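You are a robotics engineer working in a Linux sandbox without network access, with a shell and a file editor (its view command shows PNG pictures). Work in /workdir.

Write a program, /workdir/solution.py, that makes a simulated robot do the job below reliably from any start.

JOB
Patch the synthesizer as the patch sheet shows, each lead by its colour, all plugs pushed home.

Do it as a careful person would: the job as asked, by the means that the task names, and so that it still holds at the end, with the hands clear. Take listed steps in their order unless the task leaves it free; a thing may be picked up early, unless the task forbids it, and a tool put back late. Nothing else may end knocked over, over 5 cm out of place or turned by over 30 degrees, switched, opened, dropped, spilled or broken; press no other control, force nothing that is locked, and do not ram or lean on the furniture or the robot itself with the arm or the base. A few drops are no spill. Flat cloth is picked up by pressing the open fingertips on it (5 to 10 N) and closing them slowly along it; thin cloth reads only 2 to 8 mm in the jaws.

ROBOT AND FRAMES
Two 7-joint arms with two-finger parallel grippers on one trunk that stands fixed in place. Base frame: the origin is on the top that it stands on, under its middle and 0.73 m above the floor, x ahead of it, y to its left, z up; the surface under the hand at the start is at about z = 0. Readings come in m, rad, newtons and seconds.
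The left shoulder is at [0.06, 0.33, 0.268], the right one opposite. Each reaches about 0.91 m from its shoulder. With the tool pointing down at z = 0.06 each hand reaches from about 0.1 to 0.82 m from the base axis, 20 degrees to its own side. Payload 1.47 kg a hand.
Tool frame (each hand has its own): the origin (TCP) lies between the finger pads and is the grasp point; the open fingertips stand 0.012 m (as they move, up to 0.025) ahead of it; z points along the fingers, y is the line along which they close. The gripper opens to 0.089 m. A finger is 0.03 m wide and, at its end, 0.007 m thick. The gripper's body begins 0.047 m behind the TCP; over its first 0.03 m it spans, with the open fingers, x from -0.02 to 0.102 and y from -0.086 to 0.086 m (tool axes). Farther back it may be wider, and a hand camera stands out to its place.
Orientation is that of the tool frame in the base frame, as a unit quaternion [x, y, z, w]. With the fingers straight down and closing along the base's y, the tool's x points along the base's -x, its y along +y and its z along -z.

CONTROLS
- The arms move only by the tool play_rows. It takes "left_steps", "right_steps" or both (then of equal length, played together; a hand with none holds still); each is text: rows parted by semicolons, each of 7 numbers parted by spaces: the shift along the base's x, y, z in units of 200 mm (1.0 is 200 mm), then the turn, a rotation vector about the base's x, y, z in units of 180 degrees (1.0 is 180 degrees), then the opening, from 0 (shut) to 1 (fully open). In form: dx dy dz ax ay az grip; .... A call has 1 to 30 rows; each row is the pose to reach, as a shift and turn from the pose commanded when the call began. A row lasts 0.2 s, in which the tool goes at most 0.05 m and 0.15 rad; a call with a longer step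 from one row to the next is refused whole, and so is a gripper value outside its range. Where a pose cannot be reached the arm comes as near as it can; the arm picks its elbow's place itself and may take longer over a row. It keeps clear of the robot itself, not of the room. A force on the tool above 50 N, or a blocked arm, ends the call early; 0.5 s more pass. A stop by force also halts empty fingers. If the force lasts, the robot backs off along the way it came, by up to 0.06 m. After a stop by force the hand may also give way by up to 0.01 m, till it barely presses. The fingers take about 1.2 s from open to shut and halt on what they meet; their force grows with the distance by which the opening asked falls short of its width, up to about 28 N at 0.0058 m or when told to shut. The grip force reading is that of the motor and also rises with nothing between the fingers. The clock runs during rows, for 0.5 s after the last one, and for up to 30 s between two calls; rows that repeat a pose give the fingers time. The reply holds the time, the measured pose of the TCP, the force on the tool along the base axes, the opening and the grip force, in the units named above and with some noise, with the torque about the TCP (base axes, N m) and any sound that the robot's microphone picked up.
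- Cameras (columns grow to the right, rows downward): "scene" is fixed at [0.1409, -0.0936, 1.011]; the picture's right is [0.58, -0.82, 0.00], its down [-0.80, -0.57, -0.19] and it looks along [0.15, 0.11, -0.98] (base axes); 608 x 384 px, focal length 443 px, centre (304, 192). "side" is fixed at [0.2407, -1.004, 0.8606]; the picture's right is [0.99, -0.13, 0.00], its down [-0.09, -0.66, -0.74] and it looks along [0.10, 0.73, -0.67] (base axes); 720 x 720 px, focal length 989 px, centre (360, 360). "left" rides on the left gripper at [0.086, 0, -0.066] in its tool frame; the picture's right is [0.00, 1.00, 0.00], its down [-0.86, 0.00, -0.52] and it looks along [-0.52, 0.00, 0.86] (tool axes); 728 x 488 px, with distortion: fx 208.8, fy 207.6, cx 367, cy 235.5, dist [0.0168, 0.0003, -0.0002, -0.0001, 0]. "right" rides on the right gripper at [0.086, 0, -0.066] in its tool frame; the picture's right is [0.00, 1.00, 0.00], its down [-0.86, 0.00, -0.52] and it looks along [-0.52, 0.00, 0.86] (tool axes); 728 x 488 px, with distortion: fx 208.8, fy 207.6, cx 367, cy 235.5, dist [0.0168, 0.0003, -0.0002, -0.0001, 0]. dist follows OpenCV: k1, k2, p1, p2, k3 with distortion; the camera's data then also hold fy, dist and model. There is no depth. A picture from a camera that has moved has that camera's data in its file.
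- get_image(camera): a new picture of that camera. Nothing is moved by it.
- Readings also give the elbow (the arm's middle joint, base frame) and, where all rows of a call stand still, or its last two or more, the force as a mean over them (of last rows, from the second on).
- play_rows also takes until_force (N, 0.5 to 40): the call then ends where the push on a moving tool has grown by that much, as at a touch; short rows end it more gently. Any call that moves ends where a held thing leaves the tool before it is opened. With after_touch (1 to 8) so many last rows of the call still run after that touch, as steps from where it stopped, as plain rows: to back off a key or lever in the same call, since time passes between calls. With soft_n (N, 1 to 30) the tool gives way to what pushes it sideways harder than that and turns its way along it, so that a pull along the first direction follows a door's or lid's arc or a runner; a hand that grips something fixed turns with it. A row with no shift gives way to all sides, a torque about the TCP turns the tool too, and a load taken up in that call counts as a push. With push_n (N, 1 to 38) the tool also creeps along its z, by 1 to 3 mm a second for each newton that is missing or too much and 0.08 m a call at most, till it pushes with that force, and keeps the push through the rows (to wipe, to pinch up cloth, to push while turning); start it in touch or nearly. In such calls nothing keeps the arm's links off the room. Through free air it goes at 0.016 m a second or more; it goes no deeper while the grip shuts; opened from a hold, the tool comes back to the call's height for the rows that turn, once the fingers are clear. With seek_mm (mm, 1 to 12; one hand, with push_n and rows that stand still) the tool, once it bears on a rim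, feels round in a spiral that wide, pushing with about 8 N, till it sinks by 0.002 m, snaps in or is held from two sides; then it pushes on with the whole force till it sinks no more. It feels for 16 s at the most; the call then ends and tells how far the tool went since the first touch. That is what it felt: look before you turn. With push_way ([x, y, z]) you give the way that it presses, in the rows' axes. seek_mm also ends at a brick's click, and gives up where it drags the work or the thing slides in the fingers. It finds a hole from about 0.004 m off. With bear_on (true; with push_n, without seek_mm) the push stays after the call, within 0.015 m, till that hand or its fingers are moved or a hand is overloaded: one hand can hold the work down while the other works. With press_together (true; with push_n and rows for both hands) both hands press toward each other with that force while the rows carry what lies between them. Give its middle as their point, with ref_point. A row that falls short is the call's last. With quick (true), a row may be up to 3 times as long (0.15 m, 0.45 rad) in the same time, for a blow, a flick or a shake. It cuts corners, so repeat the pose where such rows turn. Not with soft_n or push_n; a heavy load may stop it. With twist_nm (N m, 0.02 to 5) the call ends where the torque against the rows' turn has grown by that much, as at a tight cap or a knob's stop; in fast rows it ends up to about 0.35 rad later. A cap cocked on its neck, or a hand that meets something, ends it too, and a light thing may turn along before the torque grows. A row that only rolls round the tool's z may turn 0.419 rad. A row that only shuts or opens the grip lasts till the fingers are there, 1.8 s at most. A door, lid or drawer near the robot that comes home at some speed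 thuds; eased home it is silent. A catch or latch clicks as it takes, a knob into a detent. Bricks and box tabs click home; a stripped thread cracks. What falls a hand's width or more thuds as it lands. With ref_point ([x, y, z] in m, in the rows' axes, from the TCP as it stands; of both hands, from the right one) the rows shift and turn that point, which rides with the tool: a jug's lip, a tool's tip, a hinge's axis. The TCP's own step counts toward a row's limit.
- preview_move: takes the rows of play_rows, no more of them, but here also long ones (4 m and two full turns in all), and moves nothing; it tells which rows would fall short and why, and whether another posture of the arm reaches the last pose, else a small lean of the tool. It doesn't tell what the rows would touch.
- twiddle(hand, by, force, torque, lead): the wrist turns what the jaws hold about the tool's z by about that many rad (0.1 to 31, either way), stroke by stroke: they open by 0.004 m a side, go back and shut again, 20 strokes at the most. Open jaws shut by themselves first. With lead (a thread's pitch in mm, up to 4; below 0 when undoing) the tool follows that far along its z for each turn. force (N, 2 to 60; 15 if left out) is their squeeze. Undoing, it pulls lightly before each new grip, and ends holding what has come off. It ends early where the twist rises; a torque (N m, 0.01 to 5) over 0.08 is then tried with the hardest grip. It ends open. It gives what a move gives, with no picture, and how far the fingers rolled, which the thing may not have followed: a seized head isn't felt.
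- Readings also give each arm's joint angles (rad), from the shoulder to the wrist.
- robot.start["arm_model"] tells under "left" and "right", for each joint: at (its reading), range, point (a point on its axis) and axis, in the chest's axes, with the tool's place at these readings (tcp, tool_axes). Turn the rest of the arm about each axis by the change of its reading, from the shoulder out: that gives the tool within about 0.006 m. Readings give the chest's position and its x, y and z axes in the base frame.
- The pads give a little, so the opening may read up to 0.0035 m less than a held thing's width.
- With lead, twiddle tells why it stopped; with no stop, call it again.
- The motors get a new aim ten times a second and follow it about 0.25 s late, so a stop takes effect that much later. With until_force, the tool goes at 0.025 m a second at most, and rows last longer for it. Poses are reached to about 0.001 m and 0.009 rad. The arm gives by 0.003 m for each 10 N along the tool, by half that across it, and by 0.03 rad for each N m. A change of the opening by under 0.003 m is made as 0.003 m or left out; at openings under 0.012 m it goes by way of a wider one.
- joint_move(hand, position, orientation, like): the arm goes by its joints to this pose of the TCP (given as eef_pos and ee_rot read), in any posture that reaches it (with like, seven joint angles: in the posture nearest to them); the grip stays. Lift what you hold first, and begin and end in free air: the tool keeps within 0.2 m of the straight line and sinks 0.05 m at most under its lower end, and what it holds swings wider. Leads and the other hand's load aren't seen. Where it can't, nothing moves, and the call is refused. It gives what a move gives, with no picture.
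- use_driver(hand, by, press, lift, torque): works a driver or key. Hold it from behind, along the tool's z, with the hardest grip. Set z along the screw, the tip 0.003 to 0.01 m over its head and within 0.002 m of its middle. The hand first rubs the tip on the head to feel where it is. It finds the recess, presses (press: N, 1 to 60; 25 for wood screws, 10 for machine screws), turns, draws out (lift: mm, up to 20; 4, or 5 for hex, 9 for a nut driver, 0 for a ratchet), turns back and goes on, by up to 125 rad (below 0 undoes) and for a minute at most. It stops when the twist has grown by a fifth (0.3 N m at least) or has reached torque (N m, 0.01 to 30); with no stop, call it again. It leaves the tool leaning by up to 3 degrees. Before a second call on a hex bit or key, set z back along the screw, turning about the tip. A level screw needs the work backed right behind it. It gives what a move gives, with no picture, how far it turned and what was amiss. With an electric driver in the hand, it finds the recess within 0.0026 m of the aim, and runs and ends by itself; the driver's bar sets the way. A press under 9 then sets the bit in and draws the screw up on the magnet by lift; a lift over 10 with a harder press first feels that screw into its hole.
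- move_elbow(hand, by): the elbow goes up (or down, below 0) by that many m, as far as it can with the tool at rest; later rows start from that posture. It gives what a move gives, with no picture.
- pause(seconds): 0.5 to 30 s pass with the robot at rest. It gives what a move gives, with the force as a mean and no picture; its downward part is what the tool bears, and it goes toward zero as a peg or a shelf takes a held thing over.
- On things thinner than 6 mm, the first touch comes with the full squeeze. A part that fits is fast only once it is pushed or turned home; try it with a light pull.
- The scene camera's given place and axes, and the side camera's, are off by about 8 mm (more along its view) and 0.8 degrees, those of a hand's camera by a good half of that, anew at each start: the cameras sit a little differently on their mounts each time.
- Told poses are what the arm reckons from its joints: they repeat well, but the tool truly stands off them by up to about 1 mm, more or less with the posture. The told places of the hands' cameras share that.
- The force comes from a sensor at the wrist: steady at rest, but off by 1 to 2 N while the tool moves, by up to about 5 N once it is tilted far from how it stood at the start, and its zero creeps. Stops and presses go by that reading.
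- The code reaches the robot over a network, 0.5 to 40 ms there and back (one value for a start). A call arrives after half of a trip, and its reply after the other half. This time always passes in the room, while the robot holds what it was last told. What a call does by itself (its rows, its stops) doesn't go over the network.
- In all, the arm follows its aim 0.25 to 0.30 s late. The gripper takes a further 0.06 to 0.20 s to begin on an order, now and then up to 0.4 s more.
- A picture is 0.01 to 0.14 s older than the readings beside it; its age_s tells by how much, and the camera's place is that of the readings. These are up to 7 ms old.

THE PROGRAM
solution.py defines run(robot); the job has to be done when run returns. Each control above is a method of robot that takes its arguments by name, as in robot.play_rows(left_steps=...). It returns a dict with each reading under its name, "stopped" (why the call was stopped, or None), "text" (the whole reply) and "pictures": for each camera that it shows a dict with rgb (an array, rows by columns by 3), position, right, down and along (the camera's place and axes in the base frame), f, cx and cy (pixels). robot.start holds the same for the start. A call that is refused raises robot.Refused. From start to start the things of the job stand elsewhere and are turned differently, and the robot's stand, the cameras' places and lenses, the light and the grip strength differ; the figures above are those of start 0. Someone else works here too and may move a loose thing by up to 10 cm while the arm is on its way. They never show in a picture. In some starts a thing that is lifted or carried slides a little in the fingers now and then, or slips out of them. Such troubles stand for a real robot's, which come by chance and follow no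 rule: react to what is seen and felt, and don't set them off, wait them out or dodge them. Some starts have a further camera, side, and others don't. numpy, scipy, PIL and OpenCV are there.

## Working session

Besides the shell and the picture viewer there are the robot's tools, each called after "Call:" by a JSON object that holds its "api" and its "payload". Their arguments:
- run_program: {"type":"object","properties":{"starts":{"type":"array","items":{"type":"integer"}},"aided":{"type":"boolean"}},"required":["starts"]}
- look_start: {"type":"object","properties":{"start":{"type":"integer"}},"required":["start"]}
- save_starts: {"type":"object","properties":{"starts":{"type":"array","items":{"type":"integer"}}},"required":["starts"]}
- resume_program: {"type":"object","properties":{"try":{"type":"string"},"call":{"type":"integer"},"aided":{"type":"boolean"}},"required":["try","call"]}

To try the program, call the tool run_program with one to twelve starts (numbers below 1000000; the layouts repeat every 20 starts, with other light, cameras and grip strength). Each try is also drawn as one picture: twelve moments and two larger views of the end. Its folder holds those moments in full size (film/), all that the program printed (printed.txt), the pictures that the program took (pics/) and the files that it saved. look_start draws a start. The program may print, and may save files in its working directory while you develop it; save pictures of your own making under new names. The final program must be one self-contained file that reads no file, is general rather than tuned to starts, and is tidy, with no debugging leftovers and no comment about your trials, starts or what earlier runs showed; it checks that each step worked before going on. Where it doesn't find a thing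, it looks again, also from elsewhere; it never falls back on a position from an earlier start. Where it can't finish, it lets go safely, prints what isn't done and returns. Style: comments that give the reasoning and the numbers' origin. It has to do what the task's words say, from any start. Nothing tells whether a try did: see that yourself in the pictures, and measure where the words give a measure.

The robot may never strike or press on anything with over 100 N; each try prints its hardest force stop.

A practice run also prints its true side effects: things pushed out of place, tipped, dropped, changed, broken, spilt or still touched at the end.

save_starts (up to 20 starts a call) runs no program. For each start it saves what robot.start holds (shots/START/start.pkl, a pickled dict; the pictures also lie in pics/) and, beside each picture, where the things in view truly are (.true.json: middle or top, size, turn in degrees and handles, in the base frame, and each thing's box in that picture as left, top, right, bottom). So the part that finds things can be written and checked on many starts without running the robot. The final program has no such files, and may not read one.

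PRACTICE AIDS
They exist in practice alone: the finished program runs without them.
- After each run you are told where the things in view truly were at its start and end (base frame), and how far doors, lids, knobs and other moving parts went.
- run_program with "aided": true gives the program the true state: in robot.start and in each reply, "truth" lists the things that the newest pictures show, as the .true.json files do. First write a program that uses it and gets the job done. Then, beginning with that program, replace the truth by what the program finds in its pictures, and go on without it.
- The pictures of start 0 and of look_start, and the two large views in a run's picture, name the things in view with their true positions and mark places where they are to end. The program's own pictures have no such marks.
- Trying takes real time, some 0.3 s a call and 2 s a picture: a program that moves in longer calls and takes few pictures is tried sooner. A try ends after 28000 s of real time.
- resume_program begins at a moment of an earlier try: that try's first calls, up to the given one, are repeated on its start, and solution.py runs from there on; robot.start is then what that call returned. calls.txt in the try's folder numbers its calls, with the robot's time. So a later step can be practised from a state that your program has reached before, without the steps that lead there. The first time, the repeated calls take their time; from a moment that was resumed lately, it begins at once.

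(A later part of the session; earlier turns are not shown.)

Call:
{"api": "run_program", "payload": {"starts": [700,701,702,703,704,705,706,707,709,710,712,717]}}

```text
start 700: the program ran to its end; ended at 1458 s after 763 calls; force stops 0; side effects: none; picture: runs/054_start700/film.png
truly, at the start (base frame, m): yellow synthesizer lead middle [0.414, -0.238, 0.013]; yellow synthesizer plug middle [0.274, -0.216, 0.017], turned -90.0 degrees; yellow synthesizer plug middle [0.274, -0.26, 0.017], turned -90.0 degrees; green synthesizer lead middle [0.414, 0.287, 0.013]; green synthesizer plug middle [0.273, 0.309, 0.017], turned -90.0 degrees; green synthesizer plug middle [0.273, 0.265, 0.017], turned -90.0 degrees; red synthesizer lead middle [0.414, -0.333, 0.013]; red synthesizer plug middle [0.274, -0.311, 0.017], turned -90.0 degrees; red synthesizer plug middle [0.274, -0.355, 0.017], turned -90.0 degrees; blue synthesizer lead middle [0.414, 0.192, 0.013]; blue synthesizer plug middle [0.273, 0.214, 0.017], turned -90.0 degrees; blue synthesizer plug middle [0.273, 0.17, 0.017], turned -90.0 degrees; desktop synthesizer middle [0.37, -0.023, 0.045], turned -90.0 degrees; synthesizer kit board middle [0.37, -0.023, 0.005], turned -90.0 degrees; patch sheet middle [0.65, -0.045, 0.133], turned -91.0 degrees
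truly, at the end (base frame, m): yellow synthesizer lead middle [0.291, -0.016, 0.126]; yellow synthesizer plug middle [0.365, 0.052, 0.076], turned -123.0 degrees; yellow synthesizer plug middle [0.31, -0.147, 0.076], turned -132.0 degrees; green synthesizer lead middle [0.373, -0.15, 0.132]; green synthesizer plug middle [0.365, -0.147, 0.076], turned -155.0 degrees; green synthesizer plug middle [0.31, -0.048, 0.076], turned -38.0 degrees; red synthesizer lead middle [0.396, 0.048, 0.123]; red synthesizer plug middle [0.365, -0.048, 0.076], turned -96.0 degrees; red synthesizer plug middle [0.309, 0.102, 0.076], turned 17.0 degrees; blue synthesizer lead middle [0.404, 0.029, 0.128]; blue synthesizer plug middle [0.31, 0.002, 0.076], turned -96.0 degrees; blue synthesizer plug middle [0.365, 0.102, 0.076], turned -15.0 degrees
The right hand is held back on its way up.
The right hand is held back on its way up.
All four leads are patched.

start 701: the program ran to its end; ended at 1577 s after 834 calls; force stops 0; side effects: none; picture: runs/054_start701/film.png
truly, at the start (base frame, m): yellow synthesizer lead middle [0.414, -0.188, 0.013]; yellow synthesizer plug middle [0.274, -0.166, 0.017], turned -90.0 degrees; yellow synthesizer plug middle [0.274, -0.21, 0.017], turned -90.0 degrees; green synthesizer lead middle [0.414, 0.337, 0.013]; green synthesizer plug middle [0.273, 0.359, 0.017], turned -90.0 degrees; green synthesizer plug middle [0.273, 0.315, 0.017], turned -90.0 degrees; red synthesizer lead middle [0.414, -0.283, 0.013]; red synthesizer plug middle [0.274, -0.261, 0.017], turned -90.0 degrees; red synthesizer plug middle [0.274, -0.305, 0.017], turned -90.0 degrees; blue synthesizer lead middle [0.414, 0.242, 0.013];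 blue synthesizer plug middle [0.273, 0.264, 0.017], turned -90.0 degrees; blue synthesizer plug middle [0.273, 0.22, 0.017], turned -90.0 degrees; desktop synthesizer middle [0.369, 0.027, 0.045], turned -90.0 degrees; synthesizer kit board middle [0.369, 0.027, 0.005], turned -90.0 degrees; patch sheet middle [0.644, 0.012, 0.133], turned -90.0 degrees
truly, at the end (base frame, m): yellow synthesizer lead middle [0.379, 0.007, 0.135]; yellow synthesizer plug middle [0.365, 0.102, 0.076], turned -122.0 degrees; yellow synthesizer plug middle [0.31, -0.098, 0.076], turned -104.0 degrees; green synthesizer lead middle [0.401, -0.033, 0.138]; green synthesizer plug middle [0.365, -0.098, 0.076], turned -177.0 degrees; green synthesizer plug middle [0.31, 0.002, 0.076], turned -69.0 degrees; red synthesizer lead middle [0.327, 0.047, 0.128]; red synthesizer plug middle [0.365, 0.002, 0.076], turned -82.0 degrees; red synthesizer plug middle [0.31, 0.152, 0.076], turned 155.0 degrees; blue synthesizer lead middle [0.397, 0.064, 0.121]; blue synthesizer plug middle [0.309, 0.052, 0.076], turned -69.0 degrees; blue synthesizer plug middle [0.365, 0.152, 0.076], turned -15.0 degrees
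All four leads are patched.

start 702: the program ran to its end; ended at 1764 s after 887 calls; force stops 0; side effects: none; picture: runs/054_start702/film.png
truly, at the start (base frame, m): yellow synthesizer lead middle [0.414, -0.296, 0.013]; yellow synthesizer plug middle [0.273, -0.274, 0.017], turned -90.0 degrees; yellow synthesizer plug middle [0.274, -0.318, 0.017], turned -90.0 degrees; green synthesizer lead middle [0.41, 0.229, 0.013]; green synthesizer plug middle [0.269, 0.251, 0.017], turned -90.0 degrees; green synthesizer plug middle [0.27, 0.207, 0.017], turned -90.0 degrees; red synthesizer lead middle [0.415, -0.39, 0.013]; red synthesizer plug middle [0.274, -0.369, 0.017], turned -90.0 degrees; red synthesizer plug middle [0.274, -0.413, 0.017], turned -90.0 degrees; blue synthesizer lead middle [0.411, 0.135, 0.013]; blue synthesizer plug middle [0.27, 0.156, 0.017], turned -90.0 degrees; blue synthesizer plug middle [0.27, 0.112, 0.017], turned -90.0 degrees; desktop synthesizer middle [0.368, -0.081, 0.045], turned -90.0 degrees; patch sheet middle [0.649, -0.054, 0.133], turned -90.0 degrees; synthesizer kit board middle [0.368, -0.081, 0.005], turned -90.0 degrees
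truly, at the end (base frame, m): yellow synthesizer lead middle [0.393, -0.116, 0.153]; yellow synthesizer plug middle [0.362, -0.006, 0.076], turned -142.0 degrees; yellow synthesizer plug middle [0.309, -0.206, 0.076], turned -150.0 degrees; green synthesizer lead middle [0.388, -0.106, 0.161]; green synthesizer plug middle [0.364, -0.205, 0.076], turned 55.0 degrees; green synthesizer plug middle [0.308, -0.106, 0.076], turned -114.0 degrees; red synthesizer lead middle [0.371, -0.013, 0.116]; red synthesizer plug middle [0.363, -0.105, 0.076], turned 109.0 degrees; red synthesizer plug middle [0.307, 0.044, 0.076], turned 13.0 degrees; blue synthesizer lead middle [0.388, -0.042, 0.119]; blue synthesizer plug middle [0.362, 0.044, 0.076], turned -161.0 degrees; blue synthesizer plug middle [0.308, -0.056, 0.076], turned -44.0 degrees
The left hand is held back on its way up.
The left hand is held back on its way up.
The left hand is held back on its way up.
All four leads are patched.

start 703: the program ran to its end; ended at 1434 s after 749 calls; force stops 0; side effects: none; picture: runs/054_start703/film.png
truly, at the start (base frame, m): yellow synthesizer lead middle [0.415, -0.182, 0.013]; yellow synthesizer plug middle [0.274, -0.159, 0.017], turned -90.0 degrees; yellow synthesizer plug middle [0.274, -0.203, 0.017], turned -90.0 degrees; green synthesizer lead middle [0.415, 0.343, 0.013]; green synthesizer plug middle [0.274, 0.366, 0.017], turned -90.0 degrees; green synthesizer plug middle [0.274, 0.322, 0.017], turned -90.0 degrees; red synthesizer lead middle [0.415, -0.276, 0.013]; red synthesizer plug middle [0.274, -0.254, 0.017], turned -90.0 degrees; red synthesizer plug middle [0.274, -0.298, 0.017], turned -90.0 degrees; blue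 synthesizer lead middle [0.415, 0.249, 0.013]; blue synthesizer plug middle [0.274, 0.271, 0.017], turned -90.0 degrees; blue synthesizer plug middle [0.274, 0.227, 0.017], turned -90.0 degrees; desktop synthesizer middle [0.37, 0.034, 0.045], turned -90.0 degrees; synthesizer kit board middle [0.37, 0.034, 0.005], turned -90.0 degrees; patch sheet middle [0.645, 0.027, 0.133], turned -90.0 degrees
truly, at the end (base frame, m): yellow synthesizer lead middle [0.328, 0.004, 0.152]; yellow synthesizer plug middle [0.366, 0.109, 0.076], turned -57.0 degrees; yellow synthesizer plug middle [0.311, -0.091, 0.076], turned -112.0 degrees; green synthesizer lead middle [0.301, -0.069, 0.191]; green synthesizer plug middle [0.311, 0.009, 0.076], turned -154.0 degrees; green synthesizer plug middle [0.366, -0.091, 0.076], turned 40.0 degrees; red synthesizer lead middle [0.396, 0.102, 0.112]; red synthesizer plug middle [0.366, 0.009, 0.076], turned -78.0 degrees; red synthesizer plug middle [0.311, 0.159, 0.076], turned 3.0 degrees; blue synthesizer lead middle [0.399, 0.107, 0.112]; blue synthesizer plug middle [0.311, 0.059, 0.076], turned -72.0 degrees; blue synthesizer plug middle [0.366, 0.159, 0.076], turned 70.0 degrees
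Trouble: the plug slipped out of the grip.
All four leads are patched.

start 704: the program ran to its end; ended at 1707 s after 893 calls; force stops 0; side effects: none; picture: runs/054_start704/film.png
truly, at the start (base frame, m): yellow synthesizer lead middle [0.416, -0.201, 0.013]; yellow synthesizer plug middle [0.275, -0.179, 0.017], turned -90.0 degrees; yellow synthesizer plug middle [0.275, -0.223, 0.017], turned -90.0 degrees; green synthesizer lead middle [0.414, 0.324, 0.013]; green synthesizer plug middle [0.274, 0.346, 0.017], turned -90.0 degrees; green synthesizer plug middle [0.274, 0.302, 0.017], turned -90.0 degrees; red synthesizer lead middle [0.417, -0.296, 0.013]; red synthesizer plug middle [0.276, -0.274, 0.017], turned -90.0 degrees; red synthesizer plug middle [0.276, -0.318, 0.017], turned -90.0 degrees; blue synthesizer lead middle [0.414, 0.229, 0.013]; blue synthesizer plug middle [0.274, 0.251, 0.017], turned -90.0 degrees; blue synthesizer plug middle [0.274, 0.207, 0.017], turned -90.0 degrees; desktop synthesizer middle [0.371, 0.014, 0.045], turned -90.0 degrees; synthesizer kit board middle [0.371, 0.014, 0.005], turned -90.0 degrees; patch sheet middle [0.645, 0.027, 0.133], turned -90.0 degrees
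truly, at the end (base frame, m): yellow synthesizer lead middle [0.368, 0.009, 0.124]; yellow synthesizer plug middle [0.365, 0.089, 0.076], turned -117.0 degrees; yellow synthesizer plug middle [0.311, -0.111, 0.076], turned -123.0 degrees; green synthesizer lead middle [0.403, -0.055, 0.117]; green synthesizer plug middle [0.366, -0.111, 0.076], turned -154.0 degrees; green synthesizer plug middle [0.311, -0.011, 0.077], turned -53.0 degrees; red synthesizer lead middle [0.397, 0.079, 0.106]; red synthesizer plug middle [0.366, -0.011, 0.076], turned -82.0 degrees; red synthesizer plug middle [0.311, 0.139, 0.076], turned 22.0 degrees; blue synthesizer lead middle [0.397, 0.093, 0.106]; blue synthesizer plug middle [0.311, 0.039, 0.076], turned -69.0 degrees; blue synthesizer plug middle [0.365, 0.139, 0.076], turned -6.0 degrees
The left hand is held back on its way up.
The left hand is held back on its way up.
The right hand is held back on its way up.
Trouble: the right hand did not close on the plug.
Trouble: the right hand did not close on the plug.
All four leads are patched.

start 705: the program ran to its end; ended at 1714 s after 885 calls; force stops 0; side effects: none; picture: runs/054_start705/film.png
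truly, at the start (base frame, m): yellow synthesizer lead middle [0.364, -0.188, 0.013]; yellow synthesizer plug middle [0.224, -0.166, 0.017], turned -90.0 degrees; yellow synthesizer plug middle [0.224, -0.21, 0.017], turned -90.0 degrees; green synthesizer lead middle [0.364, 0.337, 0.013]; green synthesizer plug middle [0.223, 0.359, 0.017], turned -90.0 degrees; green synthesizer plug middle [0.223, 0.315, 0.017], turned -90.0 degrees; red synthesizer lead middle [0.364, -0.283, 0.013]; red synthesizer plug middle [0.224, -0.261, 0.017], turned -90.0 degrees; red synthesizer plug middle [0.224, -0.305, 0.017], turned -90.0 degrees; blue synthesizer lead middle [0.364, 0.242, 0.013]; blue synthesizer plug middle [0.223, 0.264, 0.017], turned -90.0 degrees; blue synthesizer plug middle [0.223, 0.22, 0.017], turned -90.0 degrees; desktop synthesizer middle [0.319, 0.027, 0.045], turned -90.0 degrees; synthesizer kit board middle [0.319, 0.027, 0.005], turned -90.0 degrees; patch sheet middle [0.593, 0.039, 0.133], turned -90.0 degrees
truly, at the end (base frame, m): yellow synthesizer lead middle [0.312, 0.023, 0.122]; yellow synthesizer plug middle [0.315, 0.102, 0.076], turned -124.0 degrees; yellow synthesizer plug middle [0.26, -0.098, 0.076], turned -122.0 degrees; green synthesizer lead middle [0.354, -0.047, 0.117]; green synthesizer plug middle [0.315, -0.098, 0.076], turned -152.0 degrees; green synthesizer plug middle [0.26, 0.002, 0.076], turned -28.0 degrees; red synthesizer lead middle [0.343, 0.103, 0.125]; red synthesizer plug middle [0.315, 0.002, 0.076], turned -82.0 degrees; red synthesizer plug middle [0.26, 0.152, 0.076], turned 26.0 degrees; blue synthesizer lead middle [0.287, 0.107, 0.192]; blue synthesizer plug middle [0.315, 0.152, 0.076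], turned 65.0 degrees; blue synthesizer plug middle [0.26, 0.052, 0.076], turned 134.0 degrees
Trouble: the plug slipped out of the grip.
All four leads are patched.

start 706: the program ran to its end; ended at 1556 s after 774 calls; force stops 0; side effects: none; picture: runs/054_start706/film.png
truly, at the start (base frame, m): yellow synthesizer lead middle [0.412, -0.227, 0.013]; yellow synthesizer plug middle [0.272, -0.205, 0.017], turned -90.0 degrees; yellow synthesizer plug middle [0.272, -0.249, 0.017], turned -90.0 degrees; green synthesizer lead middle [0.409, 0.298, 0.013]; green synthesizer plug middle [0.268, 0.32, 0.017], turned -90.0 degrees; green synthesizer plug middle [0.268, 0.276, 0.017], turned -90.0 degrees; red synthesizer lead middle [0.413, -0.321, 0.013]; red synthesizer plug middle [0.272, -0.3, 0.017], turned -90.0 degrees; red synthesizer plug middle [0.273, -0.344, 0.017], turned -90.0 degrees; blue synthesizer lead middle [0.409, 0.204, 0.013]; blue synthesizer plug middle [0.269, 0.225, 0.017], turned -90.0 degrees; blue synthesizer plug middle [0.269, 0.181, 0.017], turned -90.0 degrees; desktop synthesizer middle [0.366, -0.012, 0.045], turned -90.0 degrees; synthesizer kit board middle [0.366, -0.012, 0.005], turned -90.0 degrees; patch sheet middle [0.645, -0.023, 0.133], turned -90.0 degrees
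truly, at the end (base frame, m): yellow synthesizer lead middle [0.389, -0.052, 0.129]; yellow synthesizer plug middle [0.361, 0.063, 0.076], turned 122.0 degrees; yellow synthesizer plug middle [0.308, -0.137, 0.076], turned -120.0 degrees; green synthesizer lead middle [0.397, -0.108, 0.121]; green synthesizer plug middle [0.362, -0.137, 0.076], turned -138.0 degrees; green synthesizer plug middle [0.307, -0.037, 0.076], turned -36.0 degrees; red synthesizer lead middle [0.383, 0.042, 0.113]; red synthesizer plug middle [0.362, -0.037, 0.076], turned -85.0 degrees; red synthesizer plug middle [0.306, 0.113, 0.076], turned 0.0 degrees; blue synthesizer lead middle [0.393, 0.057, 0.109]; blue synthesizer plug middle [0.307, 0.013, 0.076], turned -94.0 degrees; blue synthesizer plug middle [0.361, 0.113, 0.076], turned -13.0 degrees
The left hand is held back on its way up.
All four leads are patched.

start 707: the program ran to its end; ended at 1976 s after 1024 calls; force stops 0; side effects: none; picture: runs/054_start707/film.png
truly, at the start (base frame, m): yellow synthesizer lead middle [0.408, -0.218, 0.013]; yellow synthesizer plug middle [0.267, -0.203, 0.017], turned -87.0 degrees; yellow synthesizer plug middle [0.269, -0.247, 0.017], turned -87.0 degrees; green synthesizer lead middle [0.382, 0.306, 0.013]; green synthesizer plug middle [0.241, 0.322, 0.017], turned -87.0 degrees; green synthesizer plug middle [0.243, 0.278, 0.017], turned -87.0 degrees; red synthesizer lead middle [0.413, -0.312, 0.013]; red synthesizer plug middle [0.271, -0.298, 0.017], turned -87.0 degrees; red synthesizer plug middle [0.273, -0.342, 0.017], turned -87.0 degrees; blue synthesizer lead middle [0.387, 0.212, 0.013]; blue synthesizer plug middle [0.245, 0.227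, 0.017], turned -87.0 degrees; blue synthesizer plug middle [0.248, 0.183, 0.017], turned -87.0 degrees; desktop synthesizer middle [0.353, -0.005, 0.045], turned -87.0 degrees; synthesizer kit board middle [0.353, -0.005, 0.005], turned -87.0 degrees; patch sheet middle [0.645, -0.012, 0.133], turned -90.0 degrees
truly, at the end (base frame, m): yellow synthesizer lead middle [0.351, -0.007, 0.138]; yellow synthesizer plug middle [0.345, 0.07, 0.076], turned -118.0 degrees; yellow synthesizer plug middle [0.3, -0.133, 0.076], turned -121.0 degrees; green synthesizer lead middle [0.38, -0.114, 0.118]; green synthesizer plug middle [0.354, -0.13, 0.076], turned -144.0 degrees; green synthesizer plug middle [0.295, -0.033, 0.076], turned -34.0 degrees; red synthesizer lead middle [0.374, 0.065, 0.104]; red synthesizer plug middle [0.35, -0.03, 0.076], turned -83.0 degrees; red synthesizer plug middle [0.287, 0.117, 0.076], turned 18.0 degrees; blue synthesizer lead middle [0.379, 0.044, 0.116]; blue synthesizer plug middle [0.292, 0.017, 0.076], turned -67.0 degrees; blue synthesizer plug middle [0.342, 0.12, 0.076], turned -130.0 degrees
Trouble: the blue plug does not go in.
Trouble: the plug slipped out of the grip.
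Trouble: the left arm finds no way for the plug.
Laying the yellow plug down: the left arm finds no way for the plug.
All four leads are patched.

start 709: the program ran to its end; ended at 1903 s after 984 calls; force stops 0; side effects: none; picture: runs/054_start709/film.png
truly, at the start (base frame, m): yellow synthesizer lead middle [0.363, -0.208, 0.013]; yellow synthesizer plug middle [0.222, -0.189, 0.017], turned -89.0 degrees; yellow synthesizer plug middle [0.223, -0.233, 0.017], turned -89.0 degrees; green synthesizer lead middle [0.353, 0.316, 0.013]; green synthesizer plug middle [0.212, 0.336, 0.017], turned -89.0 degrees; green synthesizer plug middle [0.213, 0.292, 0.017], turned -89.0 degrees; red synthesizer lead middle [0.365, -0.303, 0.013]; red synthesizer plug middle [0.224, -0.284, 0.017], turned -89.0 degrees; red synthesizer plug middle [0.225, -0.328, 0.017], turned -89.0 degrees; blue synthesizer lead middle [0.355, 0.222, 0.013]; blue synthesizer plug middle [0.214, 0.241, 0.017], turned -89.0 degrees; blue synthesizer plug middle [0.215, 0.197, 0.017], turned -89.0 degrees; desktop synthesizer middle [0.314, 0.006, 0.045], turned -89.0 degrees; synthesizer kit board middle [0.314, 0.006, 0.005], turned -89.0 degrees; patch sheet middle [0.595, 0.027, 0.133], turned -90.0 degrees
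truly, at the end (base frame, m): yellow synthesizer lead middle [0.329, -0.029, 0.125]; yellow synthesizer plug middle [0.308, 0.081, 0.076], turned 117.0 degrees; yellow synthesizer plug middle [0.257, -0.12, 0.076], turned -122.0 degrees; green synthesizer lead middle [0.302, -0.087, 0.105]; green synthesizer plug middle [0.312, -0.119, 0.076], turned -5.0 degrees; green synthesizer plug middle [0.255, -0.02, 0.076], turned -28.0 degrees; red synthesizer lead middle [0.333, 0.089, 0.123]; red synthesizer plug middle [0.31, -0.019, 0.076], turned -85.0 degrees; red synthesizer plug middle [0.252, 0.13, 0.076], turned 36.0 degrees; blue synthesizer lead middle [0.268, 0.092, 0.206]; blue synthesizer plug middle [0.307, 0.131, 0.076], turned 79.0 degrees; blue synthesizer plug middle [0.254, 0.03, 0.076], turned 153.0 degrees
Trouble: the green plug does not go in.
A cord has tugged at the hand.
A cord has tugged at the hand.
A cord has tugged at the hand.
Laying the green plug down: the cord is caught.
The left hand is held back by a cord.
All four leads are patched.

start 710: the program ran to its end; ended at 1762 s after 894 calls; force stops 0; side effects: none; picture: runs/054_start710/film.png
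truly, at the start (base frame, m): yellow synthesizer lead middle [0.364, -0.238, 0.013]; yellow synthesizer plug middle [0.224, -0.216, 0.017], turned -90.0 degrees; yellow synthesizer plug middle [0.224, -0.26, 0.017], turned -90.0 degrees; green synthesizer lead middle [0.364, 0.287, 0.013]; green synthesizer plug middle [0.223, 0.309, 0.017], turned -90.0 degrees; green synthesizer plug middle [0.223, 0.265, 0.017], turned -90.0 degrees; red synthesizer lead middle [0.364, -0.333, 0.013]; red synthesizer plug middle [0.224, -0.311, 0.017], turned -90.0 degrees; red synthesizer plug middle [0.224, -0.355, 0.017], turned -90.0 degrees; blue synthesizer lead middle [0.364, 0.192, 0.013]; blue synthesizer plug middle [0.223, 0.214, 0.017], turned -90.0 degrees; blue synthesizer plug middle [0.223, 0.17, 0.017], turned -90.0 degrees; desktop synthesizer middle [0.32, -0.023, 0.045], turned -90.0 degrees; patch sheet middle [0.595, -0.023, 0.133], turned -90.0 degrees; synthesizer kit board middle [0.32, -0.023, 0.005], turned -90.0 degrees
truly, at the end (base frame, m): yellow synthesizer lead middle [0.342, -0.065, 0.149]; yellow synthesizer plug middle [0.315, 0.052, 0.076], turned 120.0 degrees; yellow synthesizer plug middle [0.26, -0.148, 0.076], turned -142.0 degrees; green synthesizer lead middle [0.355, -0.087, 0.129]; green synthesizer plug middle [0.315, -0.148, 0.076], turned -141.0 degrees; green synthesizer plug middle [0.26, -0.048, 0.076], turned -24.0 degrees; red synthesizer lead middle [0.342, 0.054, 0.158]; red synthesizer plug middle [0.315, -0.048, 0.076], turned -89.0 degrees; red synthesizer plug middle [0.26, 0.102, 0.076], turned 27.0 degrees; blue synthesizer lead middle [0.32, 0.0, 0.111]; blue synthesizer plug middle [0.315, 0.102, 0.076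], turned 103.0 degrees; blue synthesizer plug middle [0.26, 0.002, 0.076], turned -93.0 degrees
A cord has tugged at the hand.
A cord has tugged at the hand.
The left hand is held back on its way up.
All four leads are patched.

start 712: the program ran to its end; ended at 1633 s after 861 calls; force stops 0; side effects: none; picture: runs/054_start712/film.png
truly, at the start (base frame, m): yellow synthesizer lead middle [0.414, -0.138, 0.013]; yellow synthesizer plug middle [0.274, -0.116, 0.017], turned -90.0 degrees; yellow synthesizer plug middle [0.274, -0.16, 0.017], turned -90.0 degrees; green synthesizer lead middle [0.414, 0.387, 0.013]; green synthesizer plug middle [0.273, 0.409, 0.017], turned -90.0 degrees; green synthesizer plug middle [0.273, 0.365, 0.017], turned -90.0 degrees; red synthesizer lead middle [0.414, -0.233, 0.013]; red synthesizer plug middle [0.274, -0.211, 0.017], turned -90.0 degrees; red synthesizer plug middle [0.274, -0.255, 0.017], turned -90.0 degrees; blue synthesizer lead middle [0.414, 0.292, 0.013]; blue synthesizer plug middle [0.273, 0.314, 0.017], turned -90.0 degrees; blue synthesizer plug middle [0.273, 0.27, 0.017], turned -90.0 degrees; desktop synthesizer middle [0.369, 0.077, 0.045], turned -90.0 degrees; patch sheet middle [0.645, 0.077, 0.133], turned -90.0 degrees; synthesizer kit board middle [0.369, 0.077, 0.005], turned -90.0 degrees
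truly, at the end (base frame, m): yellow synthesizer lead middle [0.361, 0.074, 0.111]; yellow synthesizer plug middle [0.365, 0.152, 0.076], turned -111.0 degrees; yellow synthesizer plug middle [0.31, -0.048, 0.076], turned -95.0 degrees; green synthesizer lead middle [0.324, -0.028, 0.131]; green synthesizer plug middle [0.365, -0.048, 0.076], turned -169.0 degrees; green synthesizer plug middle [0.31, 0.052, 0.076], turned 157.0 degrees; red synthesizer lead middle [0.399, 0.151, 0.129]; red synthesizer plug middle [0.365, 0.052, 0.076], turned -76.0 degrees; red synthesizer plug middle [0.31, 0.202, 0.076], turned 28.0 degrees; blue synthesizer lead middle [0.295, 0.179, 0.182]; blue synthesizer plug middle [0.31, 0.102, 0.076], turned -84.0 degrees; blue synthesizer plug middle [0.365, 0.203, 0.076], turned -84.0 degrees
All four leads are patched.

start 717: the program ran to its end; ended at 1492 s after 784 calls; force stops 0; side effects: none; picture: runs/054_start717/film.png
truly, at the start (base frame, m): yellow synthesizer lead middle [0.414, -0.238, 0.013]; yellow synthesizer plug middle [0.274, -0.216, 0.017], turned -90.0 degrees; yellow synthesizer plug middle [0.274, -0.26, 0.017], turned -90.0 degrees; green synthesizer lead middle [0.414, 0.287, 0.013]; green synthesizer plug middle [0.273, 0.309, 0.017], turned -90.0 degrees; green synthesizer plug middle [0.273, 0.265, 0.017], turned -90.0 degrees; red synthesizer lead middle [0.414, -0.333, 0.013]; red synthesizer plug middle [0.274, -0.311, 0.017], turned -90.0 degrees; red synthesizer plug middle [0.274, -0.355, 0.017], turned -90.0 degrees; blue synthesizer lead middle [0.414, 0.192, 0.013]; blue synthesizer plug middle [0.273, 0.214, 0.017], turned -90.0 degrees; blue synthesizer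 plug middle [0.273, 0.17, 0.017], turned -90.0 degrees; desktop synthesizer middle [0.37, -0.023, 0.045], turned -90.0 degrees; synthesizer kit board middle [0.37, -0.023, 0.005], turned -90.0 degrees; patch sheet middle [0.645, -0.023, 0.133], turned -90.0 degrees
truly, at the end (base frame, m): yellow synthesizer lead middle [0.377, -0.055, 0.158]; yellow synthesizer plug middle [0.365, 0.052, 0.076], turned -162.0 degrees; yellow synthesizer plug middle [0.31, -0.148, 0.076], turned -127.0 degrees; green synthesizer lead middle [0.395, -0.084, 0.166]; green synthesizer plug middle [0.365, -0.148, 0.076], turned -138.0 degrees; green synthesizer plug middle [0.31, -0.048, 0.076], turned -37.0 degrees; red synthesizer lead middle [0.398, 0.04, 0.109]; red synthesizer plug middle [0.365, -0.048, 0.076], turned -92.0 degrees; red synthesizer plug middle [0.31, 0.102, 0.076], turned 20.0 degrees; blue synthesizer lead middle [0.394, 0.058, 0.109]; blue synthesizer plug middle [0.31, 0.002, 0.076], turned -87.0 degrees; blue synthesizer plug middle [0.365, 0.102, 0.076], turned 4.0 degrees
All four leads are patched.
```

```bash
cd /workdir; ls runs/054_start704; ls runs/054_start704/film; ls runs/054_start704/pics | tail -12; cat runs/054_start704/printed.txt | tail -20; tail -5 runs/054_start704/calls.txt | cut -c1-200
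```

```text
calls.txt
film
film.png
pics
printed.txt
solution.py
00_0s.png
01_46s.png
02_93s.png
03_154s.png
04_253s.png
05_395s.png
06_607s.png
07_754s.png
08_929s.png
09_1150s.png
10_1423s.png
11_1707s.png
926_right.json
926_right.png
935_right.json
935_right.png
941_left.json
941_left.png
945_left.json
945_left.png
951_right.json
951_right.png
957_right.json
957_right.png
The left hand is held back on its way up.
The left hand is held back on its way up.
The right hand is held back on its way up.
Trouble: the right hand did not close on the plug.
Trouble: the right hand did not close on the plug.
All four leads are patched.
889 1702.0 s joint_move
890 1702.0 s get_image
891 1704.0 s joint_move
892 1705.4 s joint_move
893 1707.0 s joint_move
```

View /workdir/runs/054_start704/film.png

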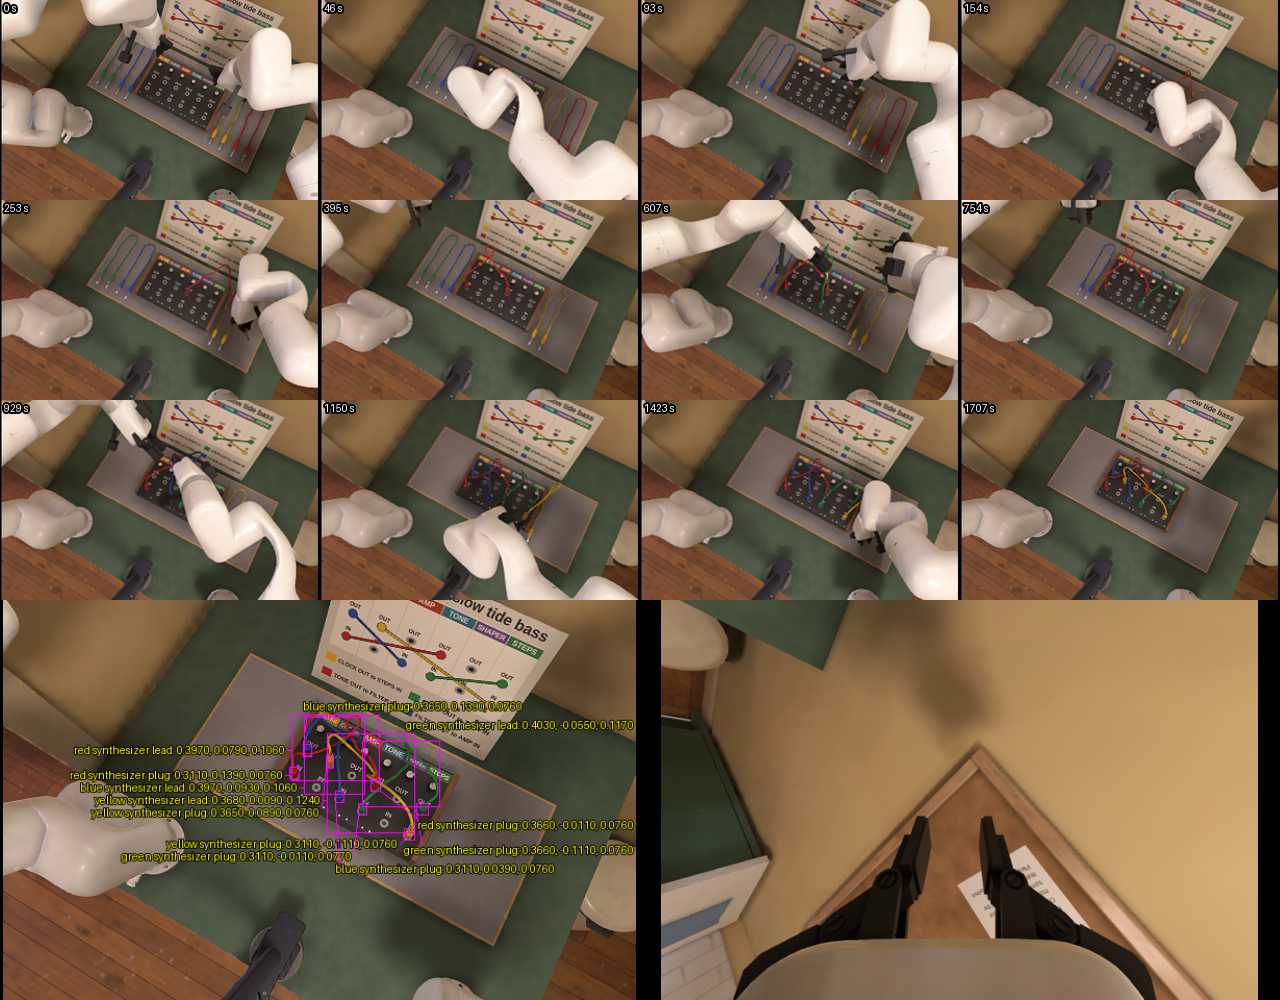

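```bash
cd /workdir; grep -n "def push_home" -A75 solution.py; grep -n "def seated\|def check_\|def inspect\|def verify\|def run\|def stand" solution.py
```

```text
2000:    def push_home(self, hand, jack, yaw):
2001-        """Push a standing plug by its shoulder, with the fingers half closed on either side.
2002-        Tells whether it was heard to snap or felt to be home."""
2003-        home = pushing_pose(self.scene.jack(jack), yaw)
2004-        for force in (30, 38):
2005-            hand.glide(raised(home, 0.022), 0.025 * Z)
2006-            hand.slide(raised(home, 0.022))
2007-            hand.grip(0.0105)
2008-            # The hand runs the faster the more force is missing, so the push is built up in steps.
2009-            snaps = [hand.press(share * force, 10, soft_n=3) for share in (0.25, 0.7, 1)]
2010-            proud = hand.pose.at[2] - home.at[2]
2011-            hand.grip(0.026)
2012-            if any(snaps) or abs(proud) < 0.003:
2013-                self.stalled.discard(jack)
2014-                return True
2015-        self.stalled.add(jack)
2016-        self.doubtful = True
2017-        return False
2018-
2019-    def leave(self, hand, colour):
2020-        """Take the fingers off a seated plug and up, without pulling at a cord.
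2021-
2022-        A cord that runs round a finger catches on the pad's upper edge, so the hand first steps
2023-        away from the side on which the cord passes.
2024-        """
2025-        hand.hop(raised(hand.pose, 0.008), hand.joints)
2026-        hand.grip(0.036)
2027-        view, start = hand.look(), hand.pose
2028-        fingers = [(0.0155, side * (0.023 + 0.2 * max(-0.01 - z, 0)), z)
2029-                   for side in (-1, 1) for z in np.arange(-0.06, 0.012, 0.001)]
2030-        in_front = view.lookup(view.mask(colour), to_world(start, fingers)).max() > 0.5
2031-        away = unit(start.axes[:, 0] * (1, 1, 0)) * (-1 if in_front else 1)
2032-        hand.slide(Pose(start.at + 0.035 * away + 0.012 * Z, start.axes), touch=3)
2033-        hand.rise()
2034-
2035-    def lay_down(self, hand, colour):
2036-        """Put the held plug on the board beside the case, as near level as the grip allows."""
2037-        scene, held = self.scene, hand.held
2038-        tilt = np.degrees(np.arctan2(held.axis[0], held.axis[2]))
2039-        lean = np.clip(np.copysign(90, tilt) - tilt, -50, 50)
2040-        other_end = self.leash_of(colour).at
2041-        tools, costs = [], []
2042-        for x, y, yaw in itertools.product((-0.1, -0.04), (-0.28, -0.23, 0.23, 0.28), range(0, 360, 30)):
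2043-            spot, axes = to_world(scene.synth, (x, y, BOARD_Z)), turn(Z, yaw) @ DOWN @ turn(Y, lean)
2044-            low = ((hand.outline - held.centre) @ axes[2]).min()
2045-            tools.append(Pose(spot + (0.02 - low) * Z - axes @ held.centre, axes))
2046-            away = spot - other_end
2047-            costs.append(40 * max(np.linalg.norm(away) - 0.28, 0)
2048-                         + angle_between(axes @ held.axis, away) / 60)
2049-        costs += hand.best_postures(stack(tools))[1]
2050-        costs += 10 * shortfall(scene.hand_room(stack(tools), 0.03), 0.025)
2051-        goals = [tools[i] for i in np.argsort(costs)[:min(12, np.isfinite(costs).sum())]]
2052-        while self.carry_to_any(hand, colour, goals) is None:
2053-            goals = goals[1:]
2054-
2055-    def let_go(self, hand, colour):
2056-        """After trouble: set down what is in the fingers, and take the hand up."""
2057-        if hand.held is not None and hand.width > 0.003:
2058-            hand.span = hand.width
2059-            try:
2060-                self.leash = LEASH - 0.05
2061-                self.lay_down(hand, colour)
2062-            except Trouble as trouble:
2063-                print(f"Laying the {colour} plug down: {trouble}.")
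2064-            hand.span = 0
2065-            with contextlib.suppress(Trouble):  # whatever stops it, the plug is as low as it goes
2066-                hand.feel_down(hand.pose.at[2])
2067-        if hand.held is not None:
2068-            self.last_seen[colour] = in_world(hand.pose, hand.held).centre * (1, 1, 0) + 0.016 * Z
2069-        if hand.asked < 0.02:
2070-            hand.grip(hand.width + 0.016)
2071-        hand.rise()
2072-
2073-    def plug_in(self, colour):
2074-        """Put one of a lead's loose plugs into one of its empty jacks."""
2075-        jacks = [jack for jack in self.patch[colour] if jack not in self.scene.seated]
2101:    def inspect(self):
2219:def run(robot):
```

```bash
cd /workdir; sed -n 250,420p runs/054_start704/calls.txt | cut -c1-110 | awk '{printf "%s | ", $0} END {print ""}' | fold -w 220; ls runs/054_start704/pics | grep png | tr '\n' ' '
```

```text
250 447.5 s joint_move | 251 452.1 s play_rows | 252 453.3 s joint_move | 253 456.8 s play_rows | 254 459.8 s play_rows | 255 461.8 s play_rows | 256 461.9 s get_image | 257 463.2 s play_rows | 258 468.5 s play_rows | 25
9 472.0 s play_rows | 260 481.9 s play_rows | 261 483.7 s play_rows | 262 485.4 s play_rows | 263 486.2 s joint_move | 264 487.3 s play_rows | 265 487.3 s get_image | 266 489.2 s play_rows | 267 490.0 s play_rows | 268 4
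90.9 s play_rows | 269 491.7 s play_rows | 270 492.4 s play_rows | 271 493.4 s play_rows | 272 496.1 s play_rows | 273 500.8 s play_rows | 274 505.4 s play_rows | 275 507.1 s play_rows | 276 508.5 s joint_move | 277 510.
6 s joint_move | 278 511.6 s joint_move | 279 513.1 s joint_move | 280 514.2 s joint_move | 281 514.2 s get_image | 282 515.8 s joint_move | 283 517.5 s joint_move | 284 519.7 s joint_move | 285 520.7 s joint_move | 286 
520.7 s get_image | 287 521.8 s joint_move | 288 524.8 s joint_move | 289 526.1 s joint_move | 290 526.1 s get_image | 291 527.9 s joint_move | 292 531.1 s joint_move | 293 533.0 s joint_move | 294 533.0 s get_image | 29
5 538.4 s play_rows | 296 540.9 s joint_move | 297 542.3 s joint_move | 298 543.8 s play_rows | 299 545.6 s joint_move | 300 547.3 s joint_move | 301 549.1 s joint_move | 302 550.8 s joint_move | 303 552.5 s joint_move |
 304 553.7 s joint_move | 305 554.8 s joint_move | 306 555.8 s joint_move | 307 561.3 s play_rows | 308 561.3 s get_image | 309 563.3 s play_rows | 310 566.5 s play_rows | 311 567.4 s play_rows | 312 568.9 s play_rows | 
313 570.1 s play_rows | 314 575.3 s play_rows | 315 580.0 s play_rows | 316 584.3 s play_rows | 317 587.3 s play_rows | 318 590.4 s play_rows | 319 593.7 s play_rows | 320 597.0 s play_rows | 321 598.6 s play_rows | 322 
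600.5 s joint_move | 323 602.4 s joint_move | 324 604.1 s joint_move | 325 606.7 s joint_move | 326 608.4 s joint_move | 327 609.7 s joint_move | 328 610.7 s joint_move | 329 612.9 s play_rows | 330 614.6 s play_rows | 3
31 616.0 s play_rows | 332 616.9 s joint_move | 333 617.8 s joint_move | 334 618.7 s joint_move | 335 619.6 s joint_move | 336 620.5 s joint_move | 337 621.4 s joint_move | 338 622.3 s play_rows | 339 623.7 s play_rows |
 340 625.0 s play_rows | 341 628.8 s play_rows | 342 632.4 s play_rows | 343 634.2 s joint_move | 344 636.0 s joint_move | 345 637.7 s joint_move | 346 639.5 s joint_move | 347 641.2 s joint_move | 348 642.6 s joint_move
 | 349 646.0 s play_rows | 350 649.0 s play_rows | 351 652.2 s play_rows | 352 656.6 s play_rows | 353 660.9 s play_rows | 354 660.9 s get_image | 355 662.3 s play_rows | 356 667.7 s play_rows | 357 671.0 s play_rows | 3
58 679.9 s play_rows | 359 681.6 s play_rows | 360 683.4 s play_rows | 361 684.2 s joint_move | 362 685.5 s play_rows | 363 685.5 s get_image | 364 687.8 s play_rows | 365 692.2 s play_rows | 366 696.6 s play_rows | 367 
698.4 s joint_move | 368 700.2 s joint_move | 369 702.1 s joint_move | 370 703.8 s joint_move | 371 705.6 s joint_move | 372 706.9 s joint_move | 373 708.4 s joint_move | 374 709.5 s joint_move | 375 709.5 s get_image | 
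376 711.7 s joint_move | 377 712.7 s joint_move | 378 715.0 s joint_move | 379 715.9 s joint_move | 380 715.9 s get_image | 381 717.8 s joint_move | 382 719.6 s joint_move | 383 721.4 s joint_move | 384 722.2 s joint_mov
e | 385 722.2 s get_image | 386 723.3 s joint_move | 387 726.1 s joint_move | 388 727.3 s joint_move | 389 729.6 s joint_move | 390 731.7 s joint_move | 391 731.7 s get_image | 392 733.1 s joint_move | 393 735.4 s joint_
move | 394 737.0 s joint_move | 395 752.2 s play_rows | 396 754.1 s joint_move | 397 756.2 s joint_move | 398 757.3 s joint_move | 399 758.3 s joint_move | 400 763.9 s play_rows | 401 763.9 s get_image | 402 765.9 s play
_rows | 403 769.0 s play_rows | 404 769.9 s play_rows | 405 771.4 s play_rows | 406 776.0 s play_rows | 407 779.4 s play_rows | 408 783.4 s play_rows | 409 784.7 s joint_move | 410 785.5 s joint_move | 411 789.2 s play_r
ows | 412 790.4 s joint_move | 413 792.9 s play_rows | 414 794.1 s joint_move | 415 794.9 s joint_move | 416 795.0 s get_image | 417 796.3 s play_rows | 418 801.6 s play_rows | 419 805.6 s play_rows | 420 815.6 s play_ro
ws | 
000_left.png 000_right.png 000_scene.png 000_side.png 001_left.png 002_right.png 009_left.png 012_left.png 015_left.png 019_left.png 021_left.png 028_right.png 030_right.png 034_right.png 039_right.png 046_right.png 048_right.png 052_right.png 055_left.png 060_left.png 070_right.png 074_right.png 086_right.png 092_right.png 095_right.png 100_right.png 114_right.png 131_right.png 142_right.png 149_right.png 155_right.png 158_right.png 162_right.png 181_right.png 229_right.png 246_right.png 255_right.png 262_left.png 266_left.png 270_left.png 282_left.png 298_left.png 308_left.png 325_right.png 331_left.png 335_left.png 339_left.png 354_left.png 403_left.png 413_left.png 425_right.png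 431_left.png 436_left.png 442_left.png 453_left.png 469_left.png 478_left.png 489_right.png 494_left.png 499_left.png 504_left.png 514_right.png 566_right.png 581_right.png 590_right.png 598_right.png 604_right.png 609_right.png 622_right.png 637_right.png 646_right.png 658_right.png 663_right.png 668_right.png 675_right.png 687_left.png 703_right.png 708_right.png 712_right.png 716_right.png 727_right.png 737_right.png 742_right.png 746_right.png 750_right.png 764_right.png 777_right.png 786_right.png 792_right.png 796_right.png 810_right.png 825_right.png 834_right.png 840_right.png 845_right.png 861_right.png 911_right.png 926_right.png 935_right.png 941_left.png 945_left.png 951_right.png 957_right.png 
```

```bash
cd /workdir; sed -n 1935,2000p solution.py; sed -n 2073,2223p solution.py; grep -n "def press" -A32 solution.py
```

```text
        """Carry the held plug to the hover over a jack; gives the hand's yaw there."""
        scene = self.scene
        for _ in range(6):
            leash, synth = None if low else self.leash_of(colour), scene.synth
            _, poses, yaw = plan_carry(hand, hand.pose, hand.joints, hand.held, jack, leash)
            if poses is None and not low:
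                break
            # A loop that has caught on the low way comes off if all of that way is retraced.
            if poses is not None and self.carry(hand, poses, len(poses) if low else 3):
                if self.follow_synth(hand.look()) is False:
                    raise Trouble("the synthesizer is not where it was")
                if np.linalg.norm(scene.jack(jack) - to_world(synth, JACKS[jack])) < 0.008:
                    return yaw
            low = False
        raise Trouble("the arm cannot carry the plug to its jack")

    def find_hole(self, hand, jack, yaw):
        """Feel for a jack with the plug's tip, and tell whether it went in.

        The plug may have tilted between the pads, which the hand's camera cannot see, so the tip
        is tried mostly along that line. It only taps, as rubbing would tilt the plug further.
        """
        place, axes = self.scene.jack(jack), turn(Z, yaw)
        taps = itertools.product(np.linspace(-0.012, 0.012, 11), (0, 0.002, -0.002), [0.004])
        for tap in sorted(taps, key=lambda tap: np.hypot(tap[0], 2.5 * tap[1]))[:21]:
            hand.slide(upright(hand.held, place + axes @ tap, yaw), step=0.004, touch=4)
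            # With 8 N, the jack's chamfer draws in a tip that is up to 1.5 mm off.
            hand.feel_down(0.0135, step=0.0006, touch=8)
            depth = place[2] + TIP - in_world(hand.pose, hand.held).centre[2]
            if depth > 0.0055:  # beside a jack's ring, the tip sinks by 3 mm
                if abs(tap[0]) > 0.003:
                    # With its tip held, the plug turns upright as the hand goes back over it.
                    hand.slide(Pose(hand.pose.at - tap[0] * axes[:, 0], hand.pose.axes),
                               step=0.001, touch=5)
                return True
            hand.slide(raised(hand.pose, 0.004 + max(depth, 0)))
        return False

    def insert(self, hand, colour, jack, low):
        """Put the held plug into a jack. If the tip misses it, the plug is set anew in the grip."""
        yaw = self.bring(hand, colour, jack, low)
        if not self.find_hole(hand, jack, yaw):
            print(f"The {colour} plug did not find its jack.")
            self.regrip(hand, colour)
            yaw = self.bring(hand, colour, jack, low=False)
            if not self.find_hole(hand, jack, yaw):
                raise Trouble(f"the {colour} plug does not find its jack")
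        # A light push takes the pin 19 mm down to the jack's spring, and a firm one past it.
        for force in (9, 22):
            snapped = hand.press(force, 5, seek_mm=2.5)
            hand.check(touch=True)
            if snapped:
                hand.press(15, 6)  # the feeling ends at the snap, up to 2 mm short of the bottom
                break
            off = in_world(hand.pose, hand.held).centre - self.scene.jack(jack)
            # The plug may sit up to 8 mm lower in the fingers than it is reckoned to.
            if off[2] > TIP - 0.009 or np.linalg.norm(off[:2]) > 0.005:
                hand.hop(raised(hand.pose, 0.005), hand.joints)
                raise Trouble(f"the {colour} plug does not go in")
        self.scene.seated[jack] = colour
        hand.grip(0.026)
        if not snapped:
            self.push_home(hand, jack, yaw)
        self.leave(hand, colour)

    def push_home(self, hand, jack, yaw):
    def plug_in(self, colour):
        """Put one of a lead's loose plugs into one of its empty jacks."""
        jacks = [jack for jack in self.patch[colour] if jack not in self.scene.seated]
        self.leash = LEASH
        self.refind_synth()
        plugs = self.find_loose(colour)
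        for plug, jack in itertools.product(plugs, jacks):
            miss = segment_distance(self.scene.jack(jack), *plug_points(plug, COLLAR, TIP)[[0, -1]])
            if miss < 0.006 and angle_between(plug.axis, -Z) < 18:
                # It stands in its jack already; the inspection will tell whether it is home.
                self.scene.seated[jack], self.doubtful = colour, True
                self.scene.loose[colour] = [other for other in plugs if other is not plug]
                return
        for hand in self.hands:
            hand.park()
        direct = self.choose_direct(plugs, jacks) if len(jacks) == 2 else None
        grip, path = direct[:2] if direct else self.choose_grip(plugs)
        self.take(grip, path, colour)
        if direct:
            self.insert(grip.hand, colour, direct[2], low=True)
        elif grip.kind.widths is not THICK:
            self.draw_out(grip.hand, colour, grip.plug)
        else:
            self.regrip(grip.hand, colour)
            jack = min(jacks, key=lambda jack: np.linalg.norm(self.scene.jack(jack) - grip.plug.centre))
            self.insert(grip.hand, colour, jack, low=False)
        self.scene.failed_grips.pop()

    def inspect(self):
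        """Look at the plugs that were put in. Those that are gone are struck off; those that
        stand proud are given as a list of their jacks."""
        scene, views = self.scene, []
        self.refind_synth()
        middle = to_world(scene.synth, (-0.035, 0, HOME_Z))
        for hand in self.hands:
            hand.other.park()
            for bearing in (160, 110):
                way = turn(Z, hand.side * bearing) @ turn(Y, -40) @ X
                views.append(hand.look_at(middle + 0.04 * hand.side * Y, 0.3,
                                          lambda ways: angle_between(ways, way) / 20))
        self.doubtful, self.proud = False, []
        for jack, colour in list(scene.seated.items()):
            home = scene.jack(jack) + COLLAR * Z
            # Before it snaps home, a plug stands 10 to 12 mm higher.
            if max(presence(views, colour, scene.synth, Plug(home + height * Z, -Z))
                   for height in (0, 0.012)) < 0.3:
                print(f"The {colour} plug is no longer in its jack.")
                del scene.seated[jack]
                self.stalled.discard(jack)
                self.last_seen[colour] = home
            elif jack in self.stalled:  # a cord under its collar keeps it only 5 mm too high
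                self.proud.append(jack)
            elif jack not in self.felt_home:
                plug = fit_plug(views, colour, scene.synth, Plug(home, -Z))[0]
                # Its dark lower end makes it look 2 mm too high, its cord behind it up to 5 more.
                if plug.centre[2] - home[2] > 0.008:
                    self.proud.append(jack)

    def finish_push(self, jack):
        """Come down over a plug that stands proud, and push it home."""
        scene, colour = self.scene, self.scene.seated[jack]
        yaws = np.arange(-180, 180, 15)
        tools = stack([pushing_pose(scene.jack(jack), yaw) for yaw in yaws])
        hand = self.hand_for(scene.jack(jack))
        hand.other.park()
        hand.park()
        joints, costs = hand.best_postures(tools)
        costs += 5 * shortfall(scene.hand_room(tools, 0.036), 0.01)
        for i in np.argsort(costs)[:min(6, np.isfinite(costs).sum())]:
            path = plan_approach(hand, Pose(tools.at[i], tools.axes[i]), joints[i])
            if path is not None:
                hand.grip(0.036)
                hand.follow(path)
                if self.push_home(hand, jack, yaws[i]):
                    self.felt_home.add(jack)
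                self.leave(hand, colour)
                return
        raise Trouble("the hand has no room over its jack")

    def missing(self, colour):
        return [jack for jack in self.patch[colour] if jack not in self.scene.seated]

    def attempt(self, step, *arguments, colour=None):
        """Do a step. After trouble, leave the hands empty and raised, and tell what it was."""
        try:
            step(*arguments)
            return None
        except Trouble as trouble:
            print(f"Trouble: {trouble}.")
            for hand in sorted(self.hands, key=lambda hand: hand.held is not None):
                try:
                    self.let_go(hand, colour)
                except Trouble as further:
                    print(f"Letting go: {further}.")
            return str(trouble)

    def persist(self, step):
        """Try a step up to three times, and tell whether it worked."""
        return any(self.attempt(step) is None for _ in range(3))

    def remoteness(self, colour):
        """How long a low way a lead's first plug needs; the back row counts as 0.1 m farther."""
        plug = self.last_seen.get(colour, self.scene.synth.at)
        return min(np.linalg.norm(self.scene.jack(jack) - plug) + 0.1 * (jack[0] == "OUT")
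                   for jack in self.patch[colour])

    def patch_lead(self, colour):
        """Work at a lead until both plugs are in, or until one trouble has come four times."""
        troubles = []
        while self.missing(colour) and len(troubles) < 10:
            trouble = self.attempt(self.plug_in, colour, colour=colour)
            troubles.append(trouble)
            if self.doubtful:
                self.persist(self.inspect)
            if trouble and troubles.count(trouble) == 4:
                return

    def patch_all(self):
        # The leads with the longest way go first, while no cords cross it.
        colours = sorted(self.patch, key=self.remoteness, reverse=True)
        for _ in range(4):
            for colour in colours:
                self.patch_lead(colour)
            for jack in self.proud:
                self.attempt(self.finish_push, jack)
            self.doubtful = not self.persist(self.inspect)
            if not self.left_undone():
                return

    def left_undone(self):
        if not self.patch:
            return ["no lead is patched"]
        name = "{} jack {}".format
        return ([f"no {colour} plug is in the {name(row, column + 1)}"
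                 for colour in self.patch for row, column in self.missing(colour)]
                + [f"the plug in the {name(row, column + 1)} is not home" for row, column in self.proud]
                + ["the plugs could not be checked"] * self.doubtful)

    def do(self):
        if all(self.persist(step) for step in (self.find_synth, self.calibrate, self.find_patch)):
            self.attempt(self.survey)  # each plug is looked for again before it is taken
            self.patch_all()
        for hand in self.hands:
            self.attempt(hand.park)


def run(robot):
    job = Job(robot)
    job.do()
    undone = job.left_undone()
    print("Not done: " + "; ".join(undone) + "." if undone else "All four leads are patched.")
1209:    def press(self, force, rows, **options):
1210-        """Push straight down; tells whether a plug was heard to snap home."""
1211-        self.play([np.zeros(6)] * rows, push_n=force, push_way=[0, 0, -1], **options)
1212-        return heard(self.job.reading, "snap")
1213-
1214-    def play(self, rows, **options):
1215-        grip = min(self.asked / 0.089, 1.0)
1216-        text = "; ".join(" ".join(f"{value:.5f}" for value in (*row, grip)) for row in rows)
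1217-        self.job.call("play_rows", **{f"{self.name}_steps": text}, **options)
1218-
1219-    def check(self, touch=None):
1220-        """Whether the last move ended at the touch asked for; any other stop is trouble."""
1221-        stopped = self.job.reading["stopped"]
1222-        if self.held is not None and self.width < self.span - 0.003:
1223-            raise Trouble("the plug slipped out of the grip")
1224-        if stopped and not (touch is True or touch and "as was asked" in stopped):
1225-            raise Trouble(f"the {self.name} arm was stopped: {stopped}")
1226-        return bool(stopped)
1227-
1228-    def look(self):
1229-        picture = self.job.robot.get_image(camera=self.name)["pictures"][self.name]
1230-        return View(picture, self.camera, [(hand.pose, hand.width) for hand in (self, self.other)])
1231-
1232-    def look_at(self, target, distance, dislike):
1233-        """Take the empty hand where its camera sees the target, and take a picture.
1234-
1235-        dislike gives a cost for each direction from the target to the camera.
1236-        """
1237-        self.rise()
1238-        ways = np.array([turn(Z, bearing) @ turn(Y, -height) @ X for height in range(25, 90, 10)
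1239-                         for bearing in range(0, 360, 15 if height < 60 else 30)])
1240-        eyes = np.concatenate([target + ways * distance * more for more in (1, 1.2, 1.4)])
1241-        eye_costs = np.tile(dislike(ways), 3) + np.repeat([0, 0.4, 0.8], len(ways))
```

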